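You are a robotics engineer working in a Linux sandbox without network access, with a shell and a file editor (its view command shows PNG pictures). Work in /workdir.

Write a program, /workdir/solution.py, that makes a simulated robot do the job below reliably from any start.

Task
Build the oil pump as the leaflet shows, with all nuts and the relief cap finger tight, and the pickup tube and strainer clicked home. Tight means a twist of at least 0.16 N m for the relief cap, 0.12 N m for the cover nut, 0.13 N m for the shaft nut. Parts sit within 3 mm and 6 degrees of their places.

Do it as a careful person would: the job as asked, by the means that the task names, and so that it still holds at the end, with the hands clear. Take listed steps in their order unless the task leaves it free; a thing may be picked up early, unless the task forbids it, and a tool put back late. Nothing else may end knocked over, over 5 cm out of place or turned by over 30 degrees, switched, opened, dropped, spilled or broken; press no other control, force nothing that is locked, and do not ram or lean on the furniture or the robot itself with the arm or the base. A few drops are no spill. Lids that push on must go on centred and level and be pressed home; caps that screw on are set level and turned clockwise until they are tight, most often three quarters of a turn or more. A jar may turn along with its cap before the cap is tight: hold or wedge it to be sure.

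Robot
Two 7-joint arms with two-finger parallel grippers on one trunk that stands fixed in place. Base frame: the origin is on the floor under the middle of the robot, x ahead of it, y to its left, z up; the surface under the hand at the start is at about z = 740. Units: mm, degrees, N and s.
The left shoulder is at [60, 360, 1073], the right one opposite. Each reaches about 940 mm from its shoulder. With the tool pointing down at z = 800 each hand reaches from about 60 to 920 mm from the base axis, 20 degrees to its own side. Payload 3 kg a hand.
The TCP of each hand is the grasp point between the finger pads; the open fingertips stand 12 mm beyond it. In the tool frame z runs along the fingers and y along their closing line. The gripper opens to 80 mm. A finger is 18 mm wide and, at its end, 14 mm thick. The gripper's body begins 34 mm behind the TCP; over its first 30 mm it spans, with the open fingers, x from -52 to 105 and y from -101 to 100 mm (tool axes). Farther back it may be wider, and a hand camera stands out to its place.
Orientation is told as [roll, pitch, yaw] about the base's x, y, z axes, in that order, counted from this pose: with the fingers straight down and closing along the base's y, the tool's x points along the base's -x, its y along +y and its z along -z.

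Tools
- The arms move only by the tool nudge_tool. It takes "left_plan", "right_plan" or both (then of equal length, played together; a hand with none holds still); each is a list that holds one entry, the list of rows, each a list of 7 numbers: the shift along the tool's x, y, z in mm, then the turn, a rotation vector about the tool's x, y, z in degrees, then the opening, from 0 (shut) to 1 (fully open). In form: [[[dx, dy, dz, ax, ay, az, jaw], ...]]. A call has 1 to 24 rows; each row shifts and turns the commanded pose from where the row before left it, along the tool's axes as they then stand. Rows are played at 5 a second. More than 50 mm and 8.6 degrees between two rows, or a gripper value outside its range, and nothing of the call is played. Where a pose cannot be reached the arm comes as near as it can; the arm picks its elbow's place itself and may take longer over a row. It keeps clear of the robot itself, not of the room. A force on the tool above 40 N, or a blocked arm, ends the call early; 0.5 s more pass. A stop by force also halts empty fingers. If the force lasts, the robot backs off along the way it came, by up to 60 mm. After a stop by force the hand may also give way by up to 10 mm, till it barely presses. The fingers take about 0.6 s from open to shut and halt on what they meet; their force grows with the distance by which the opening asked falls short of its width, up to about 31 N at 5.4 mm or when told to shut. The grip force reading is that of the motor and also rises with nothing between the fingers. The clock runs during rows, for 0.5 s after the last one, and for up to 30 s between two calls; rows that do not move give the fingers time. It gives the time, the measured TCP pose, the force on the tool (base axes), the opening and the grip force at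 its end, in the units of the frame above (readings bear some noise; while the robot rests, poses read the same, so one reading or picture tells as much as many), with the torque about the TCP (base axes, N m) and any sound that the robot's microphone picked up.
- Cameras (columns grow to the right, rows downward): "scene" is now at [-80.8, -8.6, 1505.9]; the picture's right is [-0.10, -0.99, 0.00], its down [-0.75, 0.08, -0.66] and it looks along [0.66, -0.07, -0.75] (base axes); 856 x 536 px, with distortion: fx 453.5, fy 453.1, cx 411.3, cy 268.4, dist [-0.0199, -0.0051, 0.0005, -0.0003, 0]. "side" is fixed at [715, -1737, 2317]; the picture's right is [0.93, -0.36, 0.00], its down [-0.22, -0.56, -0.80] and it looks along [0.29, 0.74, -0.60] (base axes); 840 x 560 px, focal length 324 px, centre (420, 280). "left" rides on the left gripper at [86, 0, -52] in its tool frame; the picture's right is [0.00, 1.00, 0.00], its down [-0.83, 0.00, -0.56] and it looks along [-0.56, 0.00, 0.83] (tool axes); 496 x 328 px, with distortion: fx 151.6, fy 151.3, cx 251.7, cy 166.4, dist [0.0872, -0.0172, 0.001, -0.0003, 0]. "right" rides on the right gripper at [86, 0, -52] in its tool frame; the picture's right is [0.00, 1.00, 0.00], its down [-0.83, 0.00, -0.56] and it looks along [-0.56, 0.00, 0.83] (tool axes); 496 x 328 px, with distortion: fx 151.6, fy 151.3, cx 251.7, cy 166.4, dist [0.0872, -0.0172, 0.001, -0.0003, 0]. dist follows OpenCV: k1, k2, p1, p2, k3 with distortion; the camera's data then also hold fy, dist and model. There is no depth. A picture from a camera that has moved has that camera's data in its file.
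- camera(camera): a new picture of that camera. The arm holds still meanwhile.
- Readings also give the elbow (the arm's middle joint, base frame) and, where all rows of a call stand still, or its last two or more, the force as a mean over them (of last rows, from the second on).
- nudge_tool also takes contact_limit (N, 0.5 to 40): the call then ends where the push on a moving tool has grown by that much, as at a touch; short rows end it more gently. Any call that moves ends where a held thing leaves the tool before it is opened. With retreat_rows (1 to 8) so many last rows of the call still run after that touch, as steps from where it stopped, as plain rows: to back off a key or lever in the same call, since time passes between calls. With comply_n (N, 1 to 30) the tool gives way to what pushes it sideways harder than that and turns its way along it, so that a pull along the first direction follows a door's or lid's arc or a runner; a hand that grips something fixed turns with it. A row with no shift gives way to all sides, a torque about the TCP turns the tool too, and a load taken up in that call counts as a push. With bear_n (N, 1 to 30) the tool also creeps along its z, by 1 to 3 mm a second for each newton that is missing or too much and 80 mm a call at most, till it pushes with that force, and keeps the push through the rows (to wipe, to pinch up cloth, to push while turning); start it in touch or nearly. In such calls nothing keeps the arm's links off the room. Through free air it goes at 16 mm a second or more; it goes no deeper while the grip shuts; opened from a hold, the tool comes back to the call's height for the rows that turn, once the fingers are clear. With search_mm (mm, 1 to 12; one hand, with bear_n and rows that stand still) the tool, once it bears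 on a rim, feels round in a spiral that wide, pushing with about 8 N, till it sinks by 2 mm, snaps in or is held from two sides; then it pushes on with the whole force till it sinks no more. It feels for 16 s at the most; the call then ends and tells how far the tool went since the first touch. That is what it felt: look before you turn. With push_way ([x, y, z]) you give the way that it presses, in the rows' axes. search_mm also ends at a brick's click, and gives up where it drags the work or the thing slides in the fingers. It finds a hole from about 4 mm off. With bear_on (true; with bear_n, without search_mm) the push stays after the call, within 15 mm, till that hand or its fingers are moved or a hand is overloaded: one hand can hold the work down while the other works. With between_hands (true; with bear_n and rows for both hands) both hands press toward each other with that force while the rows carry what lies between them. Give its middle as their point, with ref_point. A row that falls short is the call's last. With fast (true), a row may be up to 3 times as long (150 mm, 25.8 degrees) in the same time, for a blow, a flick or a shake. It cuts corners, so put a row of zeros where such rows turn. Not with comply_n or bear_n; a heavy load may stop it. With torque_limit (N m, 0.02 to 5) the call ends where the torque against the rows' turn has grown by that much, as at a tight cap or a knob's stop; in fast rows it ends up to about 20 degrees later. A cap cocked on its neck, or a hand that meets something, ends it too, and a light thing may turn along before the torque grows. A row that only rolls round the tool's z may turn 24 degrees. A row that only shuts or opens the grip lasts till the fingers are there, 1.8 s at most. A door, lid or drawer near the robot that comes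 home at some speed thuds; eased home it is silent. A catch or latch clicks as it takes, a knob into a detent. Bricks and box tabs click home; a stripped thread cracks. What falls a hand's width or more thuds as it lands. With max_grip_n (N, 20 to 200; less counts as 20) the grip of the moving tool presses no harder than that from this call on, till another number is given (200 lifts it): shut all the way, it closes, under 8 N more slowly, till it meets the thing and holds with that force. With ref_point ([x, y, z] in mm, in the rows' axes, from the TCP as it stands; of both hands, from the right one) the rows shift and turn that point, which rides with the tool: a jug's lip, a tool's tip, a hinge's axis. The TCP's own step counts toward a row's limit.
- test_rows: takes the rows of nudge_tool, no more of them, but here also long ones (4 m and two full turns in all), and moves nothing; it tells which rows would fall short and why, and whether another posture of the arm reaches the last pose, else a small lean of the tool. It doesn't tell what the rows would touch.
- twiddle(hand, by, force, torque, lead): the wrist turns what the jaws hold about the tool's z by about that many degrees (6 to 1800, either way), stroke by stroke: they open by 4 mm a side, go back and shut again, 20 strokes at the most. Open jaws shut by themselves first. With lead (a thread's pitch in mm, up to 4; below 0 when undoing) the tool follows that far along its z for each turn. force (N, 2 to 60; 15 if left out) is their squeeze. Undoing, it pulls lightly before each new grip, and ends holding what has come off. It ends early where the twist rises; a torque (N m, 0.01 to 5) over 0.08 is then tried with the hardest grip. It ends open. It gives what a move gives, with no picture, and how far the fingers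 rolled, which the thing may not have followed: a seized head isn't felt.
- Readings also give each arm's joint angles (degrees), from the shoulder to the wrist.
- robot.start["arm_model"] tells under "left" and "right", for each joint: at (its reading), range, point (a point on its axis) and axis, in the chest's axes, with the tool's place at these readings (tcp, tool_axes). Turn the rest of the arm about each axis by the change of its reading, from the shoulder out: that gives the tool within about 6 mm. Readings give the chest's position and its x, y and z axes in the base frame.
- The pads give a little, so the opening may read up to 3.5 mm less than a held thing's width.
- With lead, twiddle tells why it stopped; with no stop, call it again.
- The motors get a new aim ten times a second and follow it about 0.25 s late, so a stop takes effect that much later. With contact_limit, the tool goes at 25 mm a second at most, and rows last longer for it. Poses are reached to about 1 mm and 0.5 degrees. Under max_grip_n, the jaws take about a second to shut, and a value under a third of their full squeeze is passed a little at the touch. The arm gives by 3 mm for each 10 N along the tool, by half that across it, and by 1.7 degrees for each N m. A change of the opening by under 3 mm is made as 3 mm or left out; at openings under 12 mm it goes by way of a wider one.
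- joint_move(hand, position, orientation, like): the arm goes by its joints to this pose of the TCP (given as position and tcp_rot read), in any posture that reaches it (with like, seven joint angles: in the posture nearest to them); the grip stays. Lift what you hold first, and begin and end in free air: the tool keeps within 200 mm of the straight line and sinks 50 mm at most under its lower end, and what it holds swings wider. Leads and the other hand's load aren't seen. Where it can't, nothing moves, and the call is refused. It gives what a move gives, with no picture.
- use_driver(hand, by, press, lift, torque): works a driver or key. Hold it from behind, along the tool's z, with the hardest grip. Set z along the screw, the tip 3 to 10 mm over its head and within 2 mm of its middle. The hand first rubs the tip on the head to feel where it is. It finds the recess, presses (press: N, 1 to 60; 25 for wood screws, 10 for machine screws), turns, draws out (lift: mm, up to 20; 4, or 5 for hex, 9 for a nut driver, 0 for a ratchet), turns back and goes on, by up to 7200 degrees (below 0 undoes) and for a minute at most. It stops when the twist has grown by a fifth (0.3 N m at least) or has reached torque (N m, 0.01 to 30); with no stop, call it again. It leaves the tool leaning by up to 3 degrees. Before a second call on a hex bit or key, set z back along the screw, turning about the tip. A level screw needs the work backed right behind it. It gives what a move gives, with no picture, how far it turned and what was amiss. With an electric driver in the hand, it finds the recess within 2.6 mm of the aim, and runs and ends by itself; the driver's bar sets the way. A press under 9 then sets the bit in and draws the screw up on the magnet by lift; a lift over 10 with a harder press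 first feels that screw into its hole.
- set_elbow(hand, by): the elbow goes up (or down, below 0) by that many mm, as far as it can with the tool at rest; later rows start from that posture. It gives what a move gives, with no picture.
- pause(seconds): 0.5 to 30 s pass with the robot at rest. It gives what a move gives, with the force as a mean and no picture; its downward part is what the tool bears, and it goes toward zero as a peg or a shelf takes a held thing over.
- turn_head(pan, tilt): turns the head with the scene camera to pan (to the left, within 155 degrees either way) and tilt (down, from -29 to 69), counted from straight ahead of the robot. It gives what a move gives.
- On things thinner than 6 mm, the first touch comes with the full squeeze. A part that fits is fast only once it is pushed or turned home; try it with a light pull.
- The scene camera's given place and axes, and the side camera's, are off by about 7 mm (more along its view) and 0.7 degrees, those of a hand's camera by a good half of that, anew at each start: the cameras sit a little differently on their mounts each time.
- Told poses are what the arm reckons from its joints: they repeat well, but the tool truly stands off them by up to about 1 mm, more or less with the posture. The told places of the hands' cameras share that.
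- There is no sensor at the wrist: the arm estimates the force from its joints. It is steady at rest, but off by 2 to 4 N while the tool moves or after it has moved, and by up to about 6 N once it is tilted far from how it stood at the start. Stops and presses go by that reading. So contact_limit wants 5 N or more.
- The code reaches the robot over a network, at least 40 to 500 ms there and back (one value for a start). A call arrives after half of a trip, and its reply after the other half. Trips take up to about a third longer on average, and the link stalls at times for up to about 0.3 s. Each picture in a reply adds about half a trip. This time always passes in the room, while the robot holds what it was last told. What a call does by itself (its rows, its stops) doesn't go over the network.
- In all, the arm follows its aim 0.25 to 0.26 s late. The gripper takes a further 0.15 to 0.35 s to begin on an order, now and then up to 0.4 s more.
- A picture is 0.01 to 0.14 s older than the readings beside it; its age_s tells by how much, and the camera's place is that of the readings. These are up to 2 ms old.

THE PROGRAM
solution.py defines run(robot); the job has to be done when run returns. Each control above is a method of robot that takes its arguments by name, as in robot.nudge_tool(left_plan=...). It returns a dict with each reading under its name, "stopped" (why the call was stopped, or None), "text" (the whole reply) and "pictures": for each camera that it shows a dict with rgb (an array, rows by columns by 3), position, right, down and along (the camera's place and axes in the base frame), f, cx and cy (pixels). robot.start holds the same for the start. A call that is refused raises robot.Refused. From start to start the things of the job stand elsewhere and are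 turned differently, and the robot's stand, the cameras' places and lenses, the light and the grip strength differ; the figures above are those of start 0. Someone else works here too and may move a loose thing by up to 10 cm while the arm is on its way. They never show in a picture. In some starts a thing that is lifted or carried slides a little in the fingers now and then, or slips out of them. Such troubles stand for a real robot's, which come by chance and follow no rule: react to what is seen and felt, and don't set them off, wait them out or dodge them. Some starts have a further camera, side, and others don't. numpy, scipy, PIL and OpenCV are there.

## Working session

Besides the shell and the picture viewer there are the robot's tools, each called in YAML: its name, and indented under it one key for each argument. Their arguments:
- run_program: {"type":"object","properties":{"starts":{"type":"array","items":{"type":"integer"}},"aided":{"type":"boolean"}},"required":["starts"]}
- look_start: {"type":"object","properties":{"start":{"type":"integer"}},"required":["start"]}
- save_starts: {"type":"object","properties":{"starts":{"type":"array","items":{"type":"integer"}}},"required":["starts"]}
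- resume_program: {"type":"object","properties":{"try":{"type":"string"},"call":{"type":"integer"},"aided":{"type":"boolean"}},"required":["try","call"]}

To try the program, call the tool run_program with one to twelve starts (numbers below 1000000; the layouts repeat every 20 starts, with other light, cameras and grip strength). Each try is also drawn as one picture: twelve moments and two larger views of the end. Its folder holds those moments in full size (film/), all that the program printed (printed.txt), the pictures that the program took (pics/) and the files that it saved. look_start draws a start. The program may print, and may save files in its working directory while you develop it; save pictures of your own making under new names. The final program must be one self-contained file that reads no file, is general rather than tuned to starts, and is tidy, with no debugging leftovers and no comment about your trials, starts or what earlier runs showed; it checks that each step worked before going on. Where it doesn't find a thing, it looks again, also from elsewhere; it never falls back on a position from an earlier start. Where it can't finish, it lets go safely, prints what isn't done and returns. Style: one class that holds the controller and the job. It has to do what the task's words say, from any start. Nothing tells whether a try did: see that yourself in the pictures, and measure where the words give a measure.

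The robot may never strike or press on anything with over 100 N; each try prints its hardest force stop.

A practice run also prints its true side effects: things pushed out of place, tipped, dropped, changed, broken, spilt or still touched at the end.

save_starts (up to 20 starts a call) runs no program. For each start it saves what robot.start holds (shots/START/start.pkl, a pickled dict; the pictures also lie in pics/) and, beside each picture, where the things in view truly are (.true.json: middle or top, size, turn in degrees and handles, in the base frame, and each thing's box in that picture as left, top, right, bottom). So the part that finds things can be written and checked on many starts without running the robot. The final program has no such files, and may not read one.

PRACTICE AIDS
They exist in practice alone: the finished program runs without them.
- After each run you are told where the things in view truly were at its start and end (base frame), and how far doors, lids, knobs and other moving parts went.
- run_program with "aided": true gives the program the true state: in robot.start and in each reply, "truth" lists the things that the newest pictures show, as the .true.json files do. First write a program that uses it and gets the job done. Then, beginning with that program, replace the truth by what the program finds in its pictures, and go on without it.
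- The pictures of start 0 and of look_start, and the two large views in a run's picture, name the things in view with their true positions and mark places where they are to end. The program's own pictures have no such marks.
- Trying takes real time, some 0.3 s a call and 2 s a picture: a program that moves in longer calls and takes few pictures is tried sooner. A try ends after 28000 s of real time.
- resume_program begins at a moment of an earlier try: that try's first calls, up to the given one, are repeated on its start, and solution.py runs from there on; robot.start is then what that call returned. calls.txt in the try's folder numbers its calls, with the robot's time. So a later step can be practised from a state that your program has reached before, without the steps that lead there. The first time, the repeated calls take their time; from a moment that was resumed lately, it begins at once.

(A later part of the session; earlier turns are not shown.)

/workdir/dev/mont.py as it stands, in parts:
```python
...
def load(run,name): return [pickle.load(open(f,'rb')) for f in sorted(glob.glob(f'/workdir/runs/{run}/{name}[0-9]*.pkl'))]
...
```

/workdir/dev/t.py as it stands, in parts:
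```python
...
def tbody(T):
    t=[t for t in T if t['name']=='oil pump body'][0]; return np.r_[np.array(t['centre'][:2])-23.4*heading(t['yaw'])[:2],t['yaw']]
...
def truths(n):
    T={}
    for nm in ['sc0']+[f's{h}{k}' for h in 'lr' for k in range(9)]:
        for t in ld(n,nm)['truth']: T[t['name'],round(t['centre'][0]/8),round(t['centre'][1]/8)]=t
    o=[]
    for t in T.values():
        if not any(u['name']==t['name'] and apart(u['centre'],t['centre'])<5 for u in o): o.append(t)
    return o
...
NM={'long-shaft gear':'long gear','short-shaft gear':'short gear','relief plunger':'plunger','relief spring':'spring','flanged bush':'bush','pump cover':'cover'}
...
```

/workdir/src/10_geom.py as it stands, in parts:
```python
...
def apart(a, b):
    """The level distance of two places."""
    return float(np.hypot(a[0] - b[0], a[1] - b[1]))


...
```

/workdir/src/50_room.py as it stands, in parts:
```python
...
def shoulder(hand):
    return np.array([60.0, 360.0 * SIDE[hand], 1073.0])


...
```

```bash
cd /workdir; ls runs | tr '\n' ' '; cat dev/base.py | head -120
```

```text
002_start0 003_start0 004_start0 005_start0 006_start0 007_start0 008_start0 009_start0 010_start0 011_start0 012_start0 013_start0 014_start0 015_start0 016_start0 017_start0 018_start0 019_start0 020_start20 020_start21 020_start22 020_start23 020_start24 020_start25 020_start26 020_start27 020_start28 020_start29 021_start30 021_start31 021_start32 021_start33 021_start34 021_start35 021_start36 021_start37 021_start38 021_start39 022_start40 022_start57 022_start58 022_start59 023_start40 023_start41 023_start42 023_start45 023_start46 023_start47 023_start49 023_start50 023_start51 023_start59 import numpy as np, cv2, pickle, json, time
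from scipy.spatial.transform import Rotation as Rot
R0=np.diag([-1.,1.,-1.])
def rpy2R(r): return Rot.from_euler('xyz',r,degrees=True).as_matrix()@R0
def R2rpy(R): return Rot.from_matrix(R@R0).as_euler('xyz',degrees=True)
class Cam:
    def __init__(s,p):
        s.rgb=p.get('rgb'); s.c=np.array(p['position'],float)
        s.R=np.array([p['right'],p['down'],p['along']],float)
        s.K=np.array([[p['f'],0,p['cx']],[0,p.get('fy',p['f']),p['cy']],[0,0,1.]])
        s.d=np.array(p.get('dist',[0]*5),float)
    def proj(s,P):
        P=np.asarray(P,float); q=(P-s.c)@s.R.T
        x=q[...,0]/q[...,2]; y=q[...,1]/q[...,2]; r=x*x+y*y; k1,k2,p1,p2,k3=s.d
        g=1+k1*r+k2*r*r+k3*r**3
        return np.stack([s.K[0,0]*(x*g+2*p1*x*y+p2*(r+2*x*x))+s.K[0,2],s.K[1,1]*(y*g+p1*(r+2*y*y)+2*p2*x*y)+s.K[1,2]],-1)
    def ray(s,uv):
        uv=np.asarray(uv,float); n=cv2.undistortPointsIter(uv.reshape(-1,1,2),s.K,s.d,None,None,(3,50,1e-9)).reshape(-1,2)
        return (np.c_[n,np.ones(len(n))]@s.R).reshape(uv.shape[:-1]+(3,))
    def onz(s,uv,z):
        d=s.ray(uv); return s.c+d*((z-s.c[2])/d[...,2])[...,None]
class Bot:
    def __init__(s,robot):
        s.r=robot; s.last=robot.start; s.jaw={'left':1.,'right':1.}; s.n=0; s.log=[]
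    def pose(s,h): return np.array(s.last[h+'_position'],float),rpy2R(s.last[h+'_tcp_rot'])
    def call(s,name,**kw):
        t=time.time(); o=getattr(s.r,name)(**kw); s.n+=1
        if 'left_position' in o: s.last=o
        return o
    def rows(s,p,R,p1,R1,jaw,step=45,ang=8):
        rv=Rot.from_matrix(R.T@R1).as_rotvec(degrees=True)
        n=max(1,int(np.ceil(max(np.linalg.norm(p1-p)/step,np.linalg.norm(rv)/ang))))
        out=[];Rk=R;dR=Rot.from_rotvec(rv/n,degrees=True).as_matrix()
        for k in range(n):
            out.append([*map(float,Rk.T@(p1-p)/n),*map(float,rv/n),float(jaw)]); Rk=Rk@dR
        return out
    def go(s,h,p1,R1=None,jaw=None,step=45,**kw):
        p,R=s.pose(h)
        if R1 is None: R1=R
        if np.shape(R1)==(3,): R1=rpy2R(R1)
        if jaw is not None: s.jaw[h]=jaw
        rows=s.rows(p,R,np.array(p1,float),R1,s.jaw[h],step)
        for k in range(0,len(rows),24):
            o=s.call('nudge_tool',**{h+'_plan':[rows[k:k+24]]},**kw)
            if o['stopped']: break
        print('   ',h,s.last[h+'_position'],s.last[h+'_tcp_rot'],s.last[h+'_contact_force'],s.last[h+'_moment'],s.last[h+'_grip_width'],'t',s.last['clock'])
        return o
    def keep(s,o,name):
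        pickle.dump(o,open(name+'.pkl','wb'))
    def cam_to(s,h,c,rpy):
        R=rpy2R(rpy); return s.go(h,np.array(c,float)-R@np.array([86,0,-52.]),R)
    def snap(s,h,name):
        o=s.call('camera',camera=h); d=dict(o['pictures'][h]); d['tcp']=s.pose(h) if h!='scene' else None; d['truth']=o.get('truth'); d['read']={k:v for k,v in s.last.items() if k not in('pictures',)}
        pickle.dump(d,open(name+'.pkl','wb')); return d
```

View /workdir/start0/pics/000_scene.png

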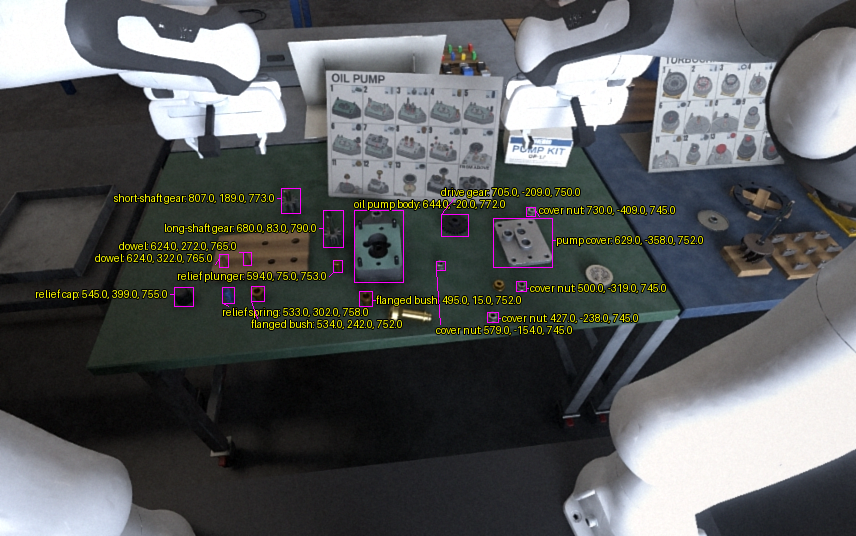

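```bash
cd /workdir; for f in dev/e9.py dev/e10.py dev/e11.py dev/e12.py dev/e13.py dev/e14.py dev/e15.py dev/e16.py; do echo "## $f"; cat $f; done; cat dev/kin.py
```

```text
## dev/e9.py
def nutz(b):
    o=b.call('camera',camera='right'); print('  NUT',[(t['centre'],t['foot_top_z'],t['yaw'],t['tilt']) for t in o['truth'] if (t['name']=='cover nut' and t['centre'][2]>770) or 'body' in t['name']])
def run(robot):
    b=Bot(robot); b.call('pause',seconds=.5); L=Arm(b,'left'); R=Arm(b,'right')
    j=27/80
    R.fine(B(-57,-39,813),Ryaw(102.3))
    one=[[0,0,0,0,0,0,0]]+[[0,0,.1,0,0,24,0]]*5+[[0,0,0,0,0,0,j]]+[[0,0,0,0,0,-24,j]]*5
    for k in range(10):
        o=R.raw(one*2,tag='two',torque_limit=.25); nutz(b)
        if o['stopped']: break
    b.call('pause',seconds=1); R.show('rest')
    R.grip(27); b.call('pause',seconds=1); R.show('open'); nutz(b)
    R.to(R.p,102.3-60*0); R.to(R.p,100)
    R.grip(0)
    for k in range(14):
        R.raw([[0,0,0,0,0,3,0]]+[[0,0,0,0,0,0,0]]*2,tag='inc')
    nutz(b)
## dev/e10.py
def nutz(b):
    o=b.call('camera',camera='right'); print('  NUT',[(t['centre'],t['foot_top_z'],t['yaw'],t['tilt']) for t in o['truth'] if (t['name']=='cover nut' and t['centre'][2]>770) or 'body' in t['name']])
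def run(robot):
    b=Bot(robot); b.call('pause',seconds=.5); L=Arm(b,'left'); R=Arm(b,'right')
    j=27/80
    R.raw([[0,0,0,0,0,19,0]]*4)
    one=[[0,0,0,0,0,0,j]]+[[0,0,0,0,0,-24,j]]*5+[[0,0,0,0,0,0,0]]+[[0,0,.1,0,0,24,0]]*5
    for k in range(14):
        o=R.raw(one,tag='one',torque_limit=.35); nutz(b)
        if o['stopped'] and R.rd('grip_width')<22: break
    b.call('pause',seconds=1); R.show('rest')
    R.grip(27); b.call('pause',seconds=1); R.show('open'); nutz(b)
    y=R2rpy(R.R)[2]
    R.to(R.p,y+60 if y<42 else y)
    R.grip(0)
    for k in range(16):
        R.raw([[0,0,0,0,0,2,0]]+[[0,0,0,0,0,0,0]]*2,tag='inc'); 
        if k%3==2: nutz(b)
    nutz(b)
## dev/e11.py
def tr(b,cam,names):
    o=b.call('camera',camera=cam); print('  T',[(t['name'][:9],t['centre'],t['foot_top_z'],t['yaw'],t['tilt']) for t in o['truth'] if any(n in t['name'] for n in names)])
def run(robot):
    b=Bot(robot); b.call('pause',seconds=.5); L=Arm(b,'left'); R=Arm(b,'right')
    R.grip(28); R.z(900); R.travel([600,-250],0)
    N=['drive','long','shaft nut','short']
    pick(R,'drive gear',[705,-209],764,50,yaw=43); R.look('d0')
    R.z(800); R.look('d1'); tr(b,'right',N)
    R.travel(B(-17.5,0),1); R.fine(B(-17.5,0,874)); R.look('d2')
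    R.to([*R.p[:2],828],step=1.5,contact_limit=8,tag='insert'); R.look('d3'); tr(b,'right',N)
    R.grip(44); R.z(900); R.look('d4'); tr(b,'right',N)
    R.travel([506,-271],-1,jaw=.5); R.fine([506,-271,790]); tr(b,'right',N); R.z(756.5); R.grip(0)
    R.travel(B(-17.5,0),100); R.fine(B(-17.5,0,866)); R.look('s0')
    R.to([*R.p[:2],845],step=1,contact_limit=6,tag='insert'); R.look('s1'); tr(b,'right',N)
    R.raw([[0,0,0,0,0,0,0]]*2+[[0,0,0,0,0,24,0]]*5,bear_n=8,torque_limit=.3,tag='turn'); tr(b,'right',N)
    j=31/80
    R.grip(31); R.z(R.p[2]+3)
    one=[[0,0,0,0,0,0,j]]+[[0,0,0,0,0,-24,j]]*5+[[0,0,0,0,0,0,0]]+[[0,0,.1,0,0,24,0]]*5
    for k in range(22):
        o=R.raw(one,tag='one',torque_limit=.35); tr(b,'right',N)
        if o['stopped'] and R.rd('grip_width')<24: break
## dev/e12.py
def tr(b,cam,names):
    o=b.call('camera',camera=cam); print('  T',[(t['name'][:9],t['centre'],t['foot_top_z'][0],t['yaw'],t['tilt']) for t in o['truth'] if any(n in t['name'] for n in names)])
def run(robot):
    b=Bot(robot); b.call('pause',seconds=.5); L=Arm(b,'left'); R=Arm(b,'right')
    N=['drive','shaft nut','body']
    R.grip(33); S=B(-17.5,0,850); R.z(870); R.to(S+[0,0,20],40); R.to(S+[0,0,20],Ryaw(100,-20))
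    def nutpose(y): return S+Rz(y)@[-1,0,0]*0,Ryaw(y,-20)
    R.fine(*nutpose(100)); R.grip(0); tr(b,'right',N)
    yaw,tilt=-90,58
    Rh=Ryaw(yaw,-tilt); u=Rz(yaw)@[1,0,0]
    c=B(-17.5,0,822)-33*u
    p=c-Rh@[0,0,12]
    L.to([p[0]-150*u[0],p[1]-150*u[1],980],Rh,jaw=0)
    L.to(p-Rh[:,2]*60); L.look('h0')
    L.to(p-Rh[:,2]*10,step=10,contact_limit=10,tag='near'); L.look('h1'); R.look('h2'); b.snap('scene','h3')
    L.to(p+Rh[:,2]*8,step=2,contact_limit=6,tag='touch'); tr(b,'right',N)
    L.raw([[0,0,0,0,0,0,0]]*3,bear_n=20,bear_on=True,tag='bear'); L.look('h4'); R.look('h5'); b.snap('scene','h6'); tr(b,'right',N)
    R.show('start'); print(L.rd('joint angles'),R.rd('joint angles'))
    for k in range(1,13):
        R.to(*nutpose(100-3*k),hold=2,tag='inc'); tr(b,'right',N)
    L.show('L')
    R.grip(31); L.to(L.p-Rh[:,2]*100); tr(b,'right',N)
    R.z(920)
## dev/e13.py
def tr(b,cam,names):
    o=b.call('camera',camera=cam); print('  T',[(t['name'][:9],t['centre'],t['foot_top_z'],t['yaw'],t['tilt']) for t in o['truth'] if any(n in t['name'] for n in names)])
def run(robot):
    b=Bot(robot); b.call('pause',seconds=.5); L=Arm(b,'left'); R=Arm(b,'right')
    N=['drive','shaft nut']
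    S=np.array([602.7,-19,850])
    def nutpose(y): return S,Ryaw(y,-20)
    R.grip(33)
    Rh=Ryaw(-90,-58); u=Rz(-90)@[1,0,0]; p=S*[1,1,0]+[0,0,822]-33*u-Rh@[0,0,12]
    L.to(L.p-Rh[:,2]*15); L.to(p-Rh[:,2]*10)
    L.to(p+Rh[:,2]*8,step=2,contact_limit=6,tag='touch')
    L.to(L.p+Rh[:,2]*6,tag='press'); tr(b,'right',N)
    for k in range(10):
        R.to(*nutpose(125),jaw=33/80); R.grip(0)
        for y in(105,85,65):
            o=R.to(*nutpose(y),torque_limit=.3,tag='stroke'); tr(b,'right',N)
            if o['stopped']: break
        if o['stopped'] or R.rd('grip_width')>19.3: break
        R.grip(33)
    y=R2rpy(R.R)[2]
    for k in range(1,7):
        R.to(*nutpose(y-3*k),hold=2,tag='inc'); tr(b,'right',N)
    L.show('L')
    R.grip(33); L.to(L.p-Rh[:,2]*100); tr(b,'right',N)
    R.z(920); L.z(980); L.to([500,250,980],0,jaw=1); R.to([560,-400,950],0)
## dev/e14.py
def nut(b):
    o=b.call('camera',camera='right'); return [(t['centre'][2],t['foot_top_z'],t['yaw']) for t in o['truth'] if (t['name']=='cover nut' and t['centre'][2]>770)]
def run(robot):
    b=Bot(robot); b.call('pause',seconds=.5); L=Arm(b,'left'); R=Arm(b,'right')
    j=27/80
    def inc(d,jaw):
        b.call('nudge_tool',right_plan=[[[0,0,0,0,0,d,jaw]]]); o=b.last
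        print(R.rd('tcp_rot')[2],'Mz',R.rd('moment')[2],'w',R.rd('grip_width'),nut(b) if jaw==0 else '',[l for l in o['text'].split('\n') if 'sound' in l or 'heard' in l])
    for s in range(2):
        b.call('nudge_tool',right_plan=[[[0,0,0,0,0,0,j]]+[[0,0,0,0,0,-24,j]]*5+[[0,0,0,0,0,0,0]]])
        for k in range(12):
            inc(10,0)
            if R.rd('grip_width')>16.5: break
    print('back')
    for k in range(12): inc(-8,0)
## dev/e15.py
def tr(b,cam,names):
    o=b.call('camera',camera=cam); print('  T',[(t['name'][:9],t['centre'],t['foot_top_z'],t['yaw'],t['tilt']) for t in o['truth'] if any(n in t['name'] for n in names)])
def run(robot):
    b=Bot(robot); b.call('pause',seconds=.5); L=Arm(b,'left'); R=Arm(b,'right')
    N=['tube','strainer','body']
    az=-98.3; t=45; tl=12.9
    U=Rz(az)@[np.cos(np.radians(tl)),0,-np.sin(np.radians(tl))]; C=np.array([441.3,-71.6,758.9])-36*U
    Rp=Ryaw(az+180,t); p=C-3*Rp[:,2]
    L.to([450,50,930],Ryaw(40,10)); L.to(p-110*Rp[:,2]+[0,0,30],Rp,tag='pre'); L.look('t0')
    L.fine(p-45*Rp[:,2]); L.look('t1')
    L.to(p,step=10,contact_limit=10,tag='at'); L.look('t2'); L.grip(0); L.look('t3'); tr(b,'left',N)
    L.z(820); L.look('t4'); tr(b,'left',N); L.z(950)
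    beta=90-tl-t
    Ri=Ryaw(0,-beta); P=B(15,33)+[0,-.8,0]
    L.to([500,50,970],Ryaw(40,0)); L.to(P+[0,0,804+77+25]-3*Ri[:,2],Ri,tag='over'); L.look('t5'); tr(b,'left',N)
    L.fine(P+[0,0,804+77+6]-3*Ri[:,2]); L.look('t6'); tr(b,'left',N)
    L.to(P+[0,0,804+77-16]-3*Ri[:,2],step=1.5,contact_limit=7,tag='insert'); L.look('t7'); tr(b,'left',N)
    for k in range(8):
        L.to(L.p-[0,0,1.5],hold=2,tag='push'); tr(b,'left',N)
        if L.rd('contact_force')[2]>28: break
    L.look('t8'); L.grip(70); tr(b,'left',N); L.to(L.p-60*Ri[:,2]); L.look('t9')
## dev/e16.py
def tr(b,cam,names):
    o=b.call('camera',camera=cam); print('  T',[(t['name'][:9],t['centre'],t['foot_top_z'],t['yaw'],t['tilt']) for t in o['truth'] if any(n in t['name'] for n in names)])
def run(robot):
    b=Bot(robot); b.call('pause',seconds=.5); L=Arm(b,'left'); R=Arm(b,'right')
    N=['tube','strainer']
    for k in range(8):
        o=L.to(L.p-[0,0,2],hold=2,tag='push'); tr(b,'left',N); print([ (k,v) for k,v in o.items() if not k.startswith(('left','right','chest','head','text','pictures','truth'))])
        if L.rd('contact_force')[2]>28: break
    print(o['text'])
    L.look('t8'); L.grip(70); tr(b,'left',N); L.to(L.p-70*L.R[:,2]); L.to([500,300,980],0)
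    R.travel([505,-496],0,jaw=1,zs=950); R.fine([505,-496,790]); R.look('s0'); R.z(753.5); R.grip(0); R.look('s1'); R.z(800); R.look('s2'); tr(b,'right',N)
    R.travel([636.6,12.4],0,zs=930); R.fine([636.6,12.4,894]); R.look('s3'); tr(b,'right',N)
    R.to([*R.p[:2],870],step=1.5,contact_limit=7,tag='insert'); R.look('s4'); tr(b,'right',N)
    for k in range(10):
        o=R.to(R.p-[0,0,2],hold=2,tag='push'); tr(b,'right',N); print([ (k,v) for k,v in o.items() if not k.startswith(('left','right','chest','head','text','pictures','truth'))])
        if R.rd('contact_force')[2]>28: break
    R.grip(76); R.z(930); R.look('s5'); tr(b,'right',N)
import sys; sys.path.insert(0,'/workdir/dev')
from base import *
def Rz(a):
    a=np.radians(a); return np.array([[np.cos(a),-np.sin(a),0],[np.sin(a),np.cos(a),0],[0,0,1]])
def Ryaw(yaw,pitch=0,roll=0): return rpy2R([roll,pitch,yaw])
class Kin:
    def __init__(s,start,h):
        m=start['arm_model'][h]; s.q0=np.array(m['at']); s.lim=np.array(m['range']); o=np.array(start['chest position']); A=np.array(start['chest axes']).T
        s.P=np.array(m['point'])@A.T+o; s.A=np.array(m['axis'])@A.T; s.tcp=A@m['tcp']+o; s.Rt=A@np.array(m['tool_axes']).T
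        side=1 if h=='right' else -1
        w=s.P[5]; a6=s.A[5]*side; f=s.A[4]*np.sign(s.A[4]@(w-s.P[3])); z=s.Rt[:,2]; x=s.Rt[:,0]; y=s.Rt[:,1]; t=s.tcp
        # (last joint that moves it, a, b, r)
        s.caps=[(3,s.P[3]-60*s.A[3],s.P[3]+60*s.A[3],65),(4,w-384*f,w-230*f,60),(4,w-230*f+20*a6,w-100*f+90*a6,40),(4,w-100*f+90*a6,w+80*a6,42),(4,w+50*a6,w+85*a6,52),
                (5,w-5*a6,w+20*a6,52),(5,t-250*z,t-160*z,47),(6,t-150*z,t-110*z,46),(6,t-72*z-75*y,t-72*z+75*y,33),(6,t-66*z-38*x,t-66*z+90*x,21)]
    def fk(s,q):
        R=np.eye(3); p=np.zeros(3); T=[]; ax=[]; pt=[]
        for i in range(7):
            a=R@s.A[i]; c=R@s.P[i]+p; ax.append(a); pt.append(c)
            Q=Rot.from_rotvec(a*np.radians(q[i]-s.q0[i])).as_matrix(); R=Q@R; p=Q@(p-c)+c; T.append((R,p))
        return R@s.tcp+p,R@s.Rt,T,np.array(ax),np.array(pt)
    def ik(s,q,p,R,rest=None,n=30,k=0.):
        q=np.array(q,float)
        for it in range(n):
            p0,R0_,T,ax,pt=s.fk(q); e=np.r_[(p-p0)/300,Rot.from_matrix(R@R0_.T).as_rotvec()]
            J=np.vstack([np.cross(ax,p0-pt).T/300,ax.T]); Ji=J.T@np.linalg.inv(J@J.T+1e-4*np.eye(6)); d=Ji@e
            if rest is not None: d+=k*(np.eye(7)-Ji@J)@np.radians(rest-q)
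            d*=min(1,.3/np.abs(d).max()); q=np.clip(q+np.degrees(d),s.lim[:,0]+2,s.lim[:,1]-2)
            if np.abs(e).max()<1e-4 and rest is None: break
        return q,np.abs(e).max()
    def follow(s,q,p1,R1,**kw):
        p,R=s.fk(q)[:2]; rv=Rot.from_matrix(R.T@R1).as_rotvec(); n=12
        for t in np.arange(1,n+1)/n: q,e=s.ik(q,p+t*(p1-p),R@Rot.from_rotvec(t*rv).as_matrix(),n=5 if t<1 else 15,**kw)
        return q,e
    def balls(s,q):
        T=s.fk(q)[2]; o=[]
        for k,(j,a,b,r) in enumerate(s.caps):
            for t in np.linspace(0,1,6): o.append([*(T[j][0]@(a+t*(b-a))+T[j][1]),r,k])
        return np.array(o)
def gap(a,b):
    d=np.linalg.norm(a[:,None,:3]-b[None,:,:3],axis=-1)-a[:,None,3]-b[None,:,3]; i,j=np.unravel_index(d.argmin(),d.shape); return round(d.min()),int(a[i,4]),int(b[j,4])
if __name__=='__main__':
    st=pickle.load(open('/workdir/shots/0/start.pkl','rb')); L=Kin(st,'left'); R=Kin(st,'right')
    qr=[40.4,33.4,-8.7,106.6,7.2,40.4,-72.3]
    for ql in([9.4,17.9,15.4,132.0,91.7,35.6,-138.9],[13.2,28.1,17.2,123.9,97.8,30.6,-143.4],[-26.3,51.1,61.5,124.1,71.7,1.7,-138.0]):
        a,b=L.balls(ql),R.balls(qr); print(L.fk(ql)[0].round(1),R2rpy(L.fk(ql)[1]).round(1),R.fk(qr)[0].round(1),gap(a,b),gap(a[a[:,4]<7],b[b[:,4]<7]))
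    print(L.follow(L.q0,np.array([546.4,24.3,835.3]),Ryaw(-80,-50)))
    print(R.follow(R.q0,np.array([603,-18.3,846.8]),Ryaw(100)))
```

```bash
cd /workdir; cat > dev/r1.py <<'E'
exec(open('/workdir/dev/t.py').read())
for n in range(20,40):
    T=truths(n); b=tbody(T)
    print(n-20,b.round(0),'L',round(apart(b,shoulder('left'))),'R',round(apart(b,shoulder('right'))), [(NM.get(t['name'],t['name']),t.get('tilt')) for t in T if t.get('tilt',0)>5])
print(T[0])
E
python dev/r1.py; python - <<'E'
import pickle
f=pickle.load(open('/workdir/dev/found.pkl','rb')) if False else None
E
cat dev/p10.py | head -30; cat dev/q2.py | head -30
```

```text
0 [621. -19.  -3.] L 677 R 656 []
1 [ 577. -133.    2.] L 714 R 564 [('short gear', 113)]
2 [579. -34. -92.] L 651 R 613 []
3 [ 588.  -64. -179.] L 677 R 606 []
4 [ 619. -143.   69.] L 752 R 599 []
5 [ 568.   32. -170.] L 605 R 642 []
6 [614. -30. -89.] L 677 R 645 []
7 [492. -87. -90.] L 621 R 511 []
8 [426. -89.  -3.] L 579 R 455 []
9 [ 508. -108. -154.] L 648 R 514 []
10 [ 721.  -63. -128.] L 785 R 725 []
11 [680. -91. -78.] L 767 R 676 []
12 [ 510. -170.  -90.] L 695 R 489 []
13 [610.  30. -90.] L 641 R 674 []
14 [520. -37. -87.] L 607 R 562 []
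15 [536.  65. -87.] L 560 R 638 []
16 [ 697. -135.   92.] L 807 R 675 []
17 [502. -44.  71.] L 599 R 544 []
18 [ 663. -198.  -19.] L 822 R 624 []
19 [ 704. -105.   98.] L 795 R 693 []
{'name': 'oil pump body', 'centre': [701.0, -82.0, 772.0], 'size': [186.0, 104.0, 63.0], 'yaw': 98.0, 'tilt': 0, 'foot_top_z': [740.0, 803.0]}
exec(open('/workdir/dev/t.py').read())
ims=[]
for n in(24,32):
  vs=survey(n); bench,st=bench_area(vs)
  for c in('grey','warm'):
    im=np.dstack([agreed(vs,[v.maps[c] for v in vs],survey_grid(TABLE+h),55,0) for h in(6,32,45)])*255; im[~bench]=im[~bench]*.4+40; im=im.astype(np.uint8).copy()
    for p,r in spots(vs,c,bench): cv2.circle(im,(int((p[1]+800)/2),int((p[0]-180)/2)),int(r/2)+4,(255,0,255),1)
    ims.append(cv2.resize(top(im),None,fx=1.4,fy=1.4))
mont(ims,2)
exec(open('/workdir/dev/t.py').read())
ims=[]
for n in (57,58):
  for f in files(n,'nadir*')[:20]:
    v=loadview(f); k=int(os.path.basename(f).split('nadir')[1].split('_')[0]); p=unslim(v.d['loose'][k])
    if p.name in('cover nut','long gear','drive gear','shaft nut','relief cap','short gear'):
        v2=loadview(files(n,f'hover{k}_*')[0])
        for u in (v,v2): ims.append(show(u,along_axis(p,p.kind.height*.7),32,3))
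mont(ims[:32],8)
```

```bash
cd /workdir; cat dev/arm.py; cut -c1-230 runs/012_start0/printed.txt | tail -62
```

```text
def Ryaw(yaw,pitch=0,roll=0): return rpy2R([roll,pitch,yaw])
class Arm:
    def __init__(s,b,h):
        s.b=b; s.h=h; s.sync(); s.jaw=min(1,b.last[h+'_grip_width']/80) if b.last[h+'_grasp_force']<5 else 0
    def meas(s): return s.b.pose(s.h)
    def sync(s): s.p,s.R=s.meas(); s.n=0
    def rd(s,k): return s.b.last[s.h+'_'+k]
    def show(s,tag=''):
        if tag in('','fine') and not s.b.last['stopped']: return
        tag=f"#{s.b.n} {tag} "+(s.b.last['stopped'] or '').replace("the force on the tool changed by as much as was asked","touch").split("; the commanded")[0]
        o=s.b.last; extra=[l[:230] for l in o["text"].split("\n") if not l.startswith(("left","right","chest","head","clock","stopped","stops so"))]
        print(f"   {tag} {s.h[0]} {s.rd('position')} {s.rd('tcp_rot')} F{s.rd('contact_force')} M{s.rd('moment')} w{s.rd('grip_width')} g{s.rd('grasp_force')} j7 {s.rd('joint angles')[6]} t{o['clock']}",extra or '')
    def raw(s,rows,tag='',**kw):
        o=s.b.call('nudge_tool',**{s.h+'_plan':[[[float(v) for v in r] for r in rows]]},**kw); s.sync(); s.jaw=rows[-1][6]; s.show(tag); return o
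    def to(s,p1,R1=None,jaw=None,step=45,tag='',hold=0,**kw):
        if R1 is None: R1=s.R
        if np.shape(R1)==(): R1=Ryaw(R1)
        if jaw is not None: s.jaw=jaw
        p1=np.array(p1,float); rows=s.b.rows(s.p,s.R,p1,R1,s.jaw,step)+[[0,0,0,0,0,0,s.jaw]]*hold
        for k in range(0,len(rows),24):
            o=s.b.call('nudge_tool',**{s.h+'_plan':[rows[k:k+24]]},**kw)
            if o['stopped']: break
        m,Rm=s.meas()
        if o['stopped'] or np.linalg.norm(m-p1)>4: s.sync()
        else:
            s.p,s.R=p1,R1
            if s.n<4 and not kw:
                s.n+=1; g=1/(s.n+1); s.p=s.p+g*(m-s.p); s.R=s.R@Rot.from_rotvec(g*Rot.from_matrix(s.R.T@Rm).as_rotvec()).as_matrix()
        s.show(tag); return o
    def z(s,z,**kw): return s.to([s.p[0],s.p[1],z],**kw)
    def fine(s,p1,R1=None,tol=.35):
        p1=np.array(p1,float)
        if R1 is None: R1=s.R
        s.to(p1,R1)
        for k in range(4):
            e=p1-s.meas()[0]
            if np.hypot(*e[:2])<tol: break
            s.to(s.p+e*[.7,.7,0],R1,tag='fine')
    def grip(s,w,**kw):
        s.jaw=w/80; o=s.b.call('nudge_tool',**{s.h+'_plan':[[[0,0,0,0,0,0,s.jaw]]]},**kw); s.show('grip'); return o
    def travel(s,p,yaw,zs=900,jaw=None):
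        if s.p[2]<zs-1: s.z(zs)
        s.to([p[0],p[1],zs],yaw,jaw=jaw)
    def look(s,name): return s.b.snap(s.h,name)
def Rz(a):
    a=np.radians(a); return np.array([[np.cos(a),-np.sin(a),0],[np.sin(a),np.cos(a),0],[0,0,1]])
def B(x,y,z=0): return np.array([620.3,-19.1,z])+Rz(-2.65)@np.array([x,y,0])
def truth(b,names):
    o=b.call('camera',camera='scene')
    print('TRUTH',[(t['name'],t['centre'],t['foot_top_z'],t['yaw'],t['tilt']) for t in o['truth'] if any(n in t['name'] for n in names)])

def where(b,name,near=None):
    o=b.call('camera',camera='scene'); T=[t for t in o['truth'] if t['name']==name]
    t=min(T,key=lambda t:np.hypot(t['centre'][0]-near[0],t['centre'][1]-near[1])); print('at',name,t['centre'],t['yaw']); return np.array(t['centre'][:2]),t['yaw']
def tw(A,tag='twiddle',**kw):
    o=A.b.call('twiddle',hand=A.h,**kw); A.sync(); A.jaw=A.rd('grip_width')/80; A.show(tag); return o
def pick(A,name,near,z,opening,yaw=None,dyaw=0,zs=900,off=[0,0]):
    b=A.b; p,y=where(b,name,near)
    for k in range(3):
        A.travel(p+Rz(y)[:2,:2]@off,y+dyaw if yaw is None else yaw,jaw=opening/80,zs=zs); A.fine([*(p+Rz(y)[:2,:2]@off),z+25])
        q,y=where(b,name,p)
        if np.hypot(*(q-p))<1.5: break
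        p=q
    A.z(z); A.grip(0)
def strokes(A,n,ang,wopen,tq=.3,lead=1.5):
    """hand is open at the stroke's start"""
    m=int(np.ceil(ang/24)); p=A.p.copy(); R=A.R.copy(); j=wopen/80
    for k in range(n):
        o=A.b.call('nudge_tool',**{A.h+'_plan':[[[0,0,0,0,0,0,0]]+[[0,0,0,0,0,ang/m,0]]*m]},torque_limit=tq); A.jaw=0
        A.show(f'stroke{k}')
        if o['stopped']: A.sync(); return True
        dz=lead*ang/360
        A.b.call('nudge_tool',**{A.h+'_plan':[[[0,0,0,0,0,0,j]]+[[0,0,0,0,0,-ang/m,j]]*m+[[0,0,dz,0,0,0,j]]]}); A.jaw=j; A.p=A.p-[0,0,dz]
   #3 one  r [562.0, -55.6, 812.2] [0.2, -0.2, -18.4] F[4.1, -0.8, 1.1] M[-0.06, 0.16, 0.02] w15.1 g30.8 j7 33.7 t423.1 
  NUT [([644.0, -20.0, 772.0], [740.0, 803.0], -2.0, 0), ([562.0, -56.0, 799.0], [793.0, 804.0], 72.0, 0)]
   #5 one  r [562.4, -55.6, 811.5] [0.2, -0.1, -18.3] F[3.5, -0.2, 0.7] M[0.06, 0.02, 0.01] w15.1 g31.3 j7 33.0 t427.5 
  NUT [([644.0, -20.0, 772.0], [740.0, 803.0], -2.0, 0), ([562.0, -56.0, 798.0], [793.0, 804.0], -48.0, 0)]
   #7 one  r [562.4, -55.6, 811.0] [0.1, -0.3, -18.5] F[4.1, 0.7, -0.7] M[-0.09, 0.02, 0.04] w15.1 g31.0 j7 34.2 t431.8 
  NUT [([644.0, -20.0, 772.0], [740.0, 803.0], -2.0, 0), ([562.0, -56.0, 798.0], [792.0, 803.0], -169.0, 0)]
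   #9 one  r [562.1, -55.7, 809.8] [0.1, 0.0, -18.2] F[0.2, -0.4, 3.2] M[-0.03, 0.11, 0.07] w15.1 g30.9 j7 33.3 t436.7 
  NUT [([644.0, -20.0, 772.0], [740.0, 803.0], -2.0, 0), ([562.0, -56.0, 797.0], [792.0, 803.0], 72.0, 0)]
   #11 one  r [562.2, -55.4, 808.7] [0.3, -0.2, -18.5] F[3.8, 2.7, 1.0] M[-0.24, 0.16, 0.01] w15.1 g30.9 j7 33.9 t440.8 
  NUT [([644.0, -20.0, 772.0], [740.0, 803.0], -2.0, 0), ([562.0, -56.0, 797.0], [791.0, 802.0], -48.0, 0)]
   #13 one  r [562.0, -55.3, 808.2] [0.1, -0.1, -18.3] F[-0.6, 0.2, -1.3] M[-0.06, 0.01, 0.04] w15.1 g31.5 j7 33.4 t445.1 
  NUT [([644.0, -20.0, 772.0], [740.0, 803.0], -2.0, 0), ([562.0, -56.0, 796.0], [791.0, 802.0], -168.0, 0)]
   #15 one  r [561.9, -55.5, 807.5] [0.2, -0.2, -18.2] F[5.8, 0.5, 0.8] M[0.03, 0.35, 0.15] w15.1 g30.5 j7 33.7 t449.2 
  NUT [([644.0, -20.0, 772.0], [740.0, 803.0], -2.0, 0), ([562.0, -56.0, 796.0], [790.0, 801.0], 72.0, 0)]
   #17 one  r [561.1, -55.1, 807.8] [0.2, 0.0, -18.2] F[-1.8, -1.7, 2.2] M[0.09, 0.22, 0.0] w17.2 g30.8 j7 33.3 t453.6 
  NUT [([644.0, -20.0, 772.0], [740.0, 803.0], -2.0, 0), ([562.0, -56.0, 796.0], [790.0, 801.0], 49.0, 0)]
   #19 one stopped in row 12 (right hand): the torque grew by the amount asked r [561.8, -55.6, 807.3] [0.1, -0.1, 14.5] F[0.2, 0.5, 0.0] M[-0.24, 0.07, 0.13] w15.6 g31.2 j7 4.4 t458.1 
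  NUT [([644.0, -20.0, 772.0], [740.0, 803.0], -2.0, 0), ([562.0, -56.0, 796.0], [790.0, 801.0], 49.0, 0)]
   #21 rest  r [561.8, -55.6, 807.3] [0.1, -0.1, 14.5] F[0.2, 0.1, -0.7] M[-0.4, 0.13, 0.21] w15.6 g30.7 j7 4.4 t459.9 
   #22 grip  r [561.7, -55.6, 807.3] [0.1, -0.1, 14.0] F[0.6, 0.6, -1.9] M[-0.27, 0.09, -0.03] w27.6 g0.1 j7 4.9 t461.1 
   #23 open  r [561.8, -55.6, 807.3] [0.1, -0.1, 14.0] F[0.5, 0.5, -1.6] M[-0.27, 0.08, -0.03] w27.6 g0.0 j7 4.9 t462.6 
  NUT [([644.0, -20.0, 772.0], [740.0, 803.0], -2.0, 0), ([562.0, -56.0, 796.0], [790.0, 801.0], 48.0, 0)]
   #26 grip  r [561.7, -55.6, 807.5] [0.0, 0.3, 74.4] F[2.7, -1.5, -0.4] M[0.12, 0.25, 0.28] w15.6 g30.7 j7 -46.6 t466.2 
   #27 inc  r [561.7, -55.5, 807.5] [0.0, 0.3, 72.8] F[2.5, 0.0, 0.4] M[-0.13, 0.15, 0.35] w15.6 g31.2 j7 -46.1 t467.4 
   #28 inc  r [561.8, -55.4, 807.5] [0.0, 0.3, 70.6] F[0.4, 1.7, 0.0] M[-0.15, -0.05, 0.24] w15.9 g30.9 j7 -44.1 t468.6 
   #29 inc  r [561.8, -55.4, 807.4] [0.0, 0.3, 68.6] F[0.9, 0.7, 0.6] M[-0.05, 0.04, 0.19] w16.1 g31.0 j7 -42.4 t469.8 
  NUT [([644.0, -20.0, 772.0], [740.0, 803.0], -3.0, 0), ([562.0, -56.0, 796.0], [790.0, 801.0], 48.0, 0)]
   #31 inc  r [561.8, -55.4, 807.4] [0.0, 0.3, 66.6] F[2.2, 1.2, 0.7] M[-0.04, 0.17, 0.15] w16.4 g31.2 j7 -40.7 t471.1 
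   #32 inc  r [561.8, -55.4, 807.4] [0.0, 0.3, 64.6] F[1.5, 0.8, 1.3] M[-0.09, 0.05, 0.21] w16.4 g30.6 j7 -38.9 t472.3 
   #33 inc  r [561.8, -55.4, 807.4] [0.0, 0.3, 62.5] F[2.2, -1.6, 0.4] M[0.2, 0.14, 0.17] w16.6 g31.0 j7 -37.1 t473.4 
  NUT [([644.0, -20.0, 772.0], [740.0, 803.0], -3.0, 0), ([562.0, -56.0, 796.0], [790.0, 801.0], 47.0, 0)]
   #35 inc  r [561.9, -55.3, 807.4] [0.0, 0.2, 60.5] F[2.5, -0.3, 1.5] M[-0.03, 0.14, 0.18] w16.9 g30.9 j7 -35.4 t474.8 
   #36 inc  r [561.9, -55.3, 807.4] [0.0, 0.2, 58.4] F[2.3, -0.2, -0.2] M[-0.04, 0.09, 0.29] w16.9 g30.7 j7 -33.5 t476.0 
   #37 inc  r [561.9, -55.3, 807.4] [0.0, 0.2, 56.5] F[2.0, -0.2, 1.3] M[-0.08, 0.09, 0.22] w17.2 g30.7 j7 -31.8 t477.2 
  NUT [([644.0, -20.0, 772.0], [740.0, 803.0], -3.0, 0), ([562.0, -56.0, 796.0], [790.0, 801.0], 47.0, 0)]
   #39 inc  r [561.9, -55.3, 807.4] [0.0, 0.2, 54.4] F[1.4, 0.4, 0.6] M[0.01, 0.07, 0.23] w17.2 g30.6 j7 -30.0 t478.5 
   #40 inc  r [561.9, -55.3, 807.4] [0.1, 0.2, 52.6] F[-0.1, 0.4, 0.6] M[-0.14, -0.2, 0.11] w17.2 g30.9 j7 -28.4 t479.7 
   #41 inc  r [561.9, -55.3, 807.4] [0.1, 0.2, 50.4] F[2.1, -2.4, -1.7] M[0.22, 0.07, 0.19] w17.4 g31.1 j7 -26.5 t480.9 
  NUT [([644.0, -20.0, 772.0], [740.0, 803.0], -3.0, 0), ([562.0, -56.0, 796.0], [790.0, 801.0], 47.0, 0)]
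   #43 inc  r [562.0, -55.3, 807.4] [0.1, 0.2, 48.5] F[0.7, -1.5, -0.6] M[0.1, -0.11, 0.16] w17.4 g31.1 j7 -24.9 t482.2 
   #44 inc  r [562.0, -55.3, 807.5] [0.1, 0.2, 46.5] F[1.0, -1.0, 1.1] M[0.09, -0.09, 0.09] w17.4 g31.1 j7 -23.1 t483.4 
   #45 inc  r [562.0, -55.3, 807.5] [0.1, 0.2, 44.4] F[1.8, -2.2, 0.9] M[0.09, -0.07, 0.04] w17.4 g30.7 j7 -21.3 t484.6 
  NUT [([644.0, -20.0, 772.0], [740.0, 803.0], -3.0, 0), ([562.0, -56.0, 796.0], [790.0, 801.0], 47.0, 0)]
   #47 inc  r [562.0, -55.3, 807.5] [0.1, 0.2, 42.4] F[1.2, -0.9, 0.4] M[-0.03, -0.1, 0.07] w17.4 g30.9 j7 -19.5 t485.9 
  NUT [([644.0, -20.0, 772.0], [740.0, 803.0], -3.0, 0), ([562.0, -56.0, 796.0], [790.0, 801.0], 47.0, 0)]
```

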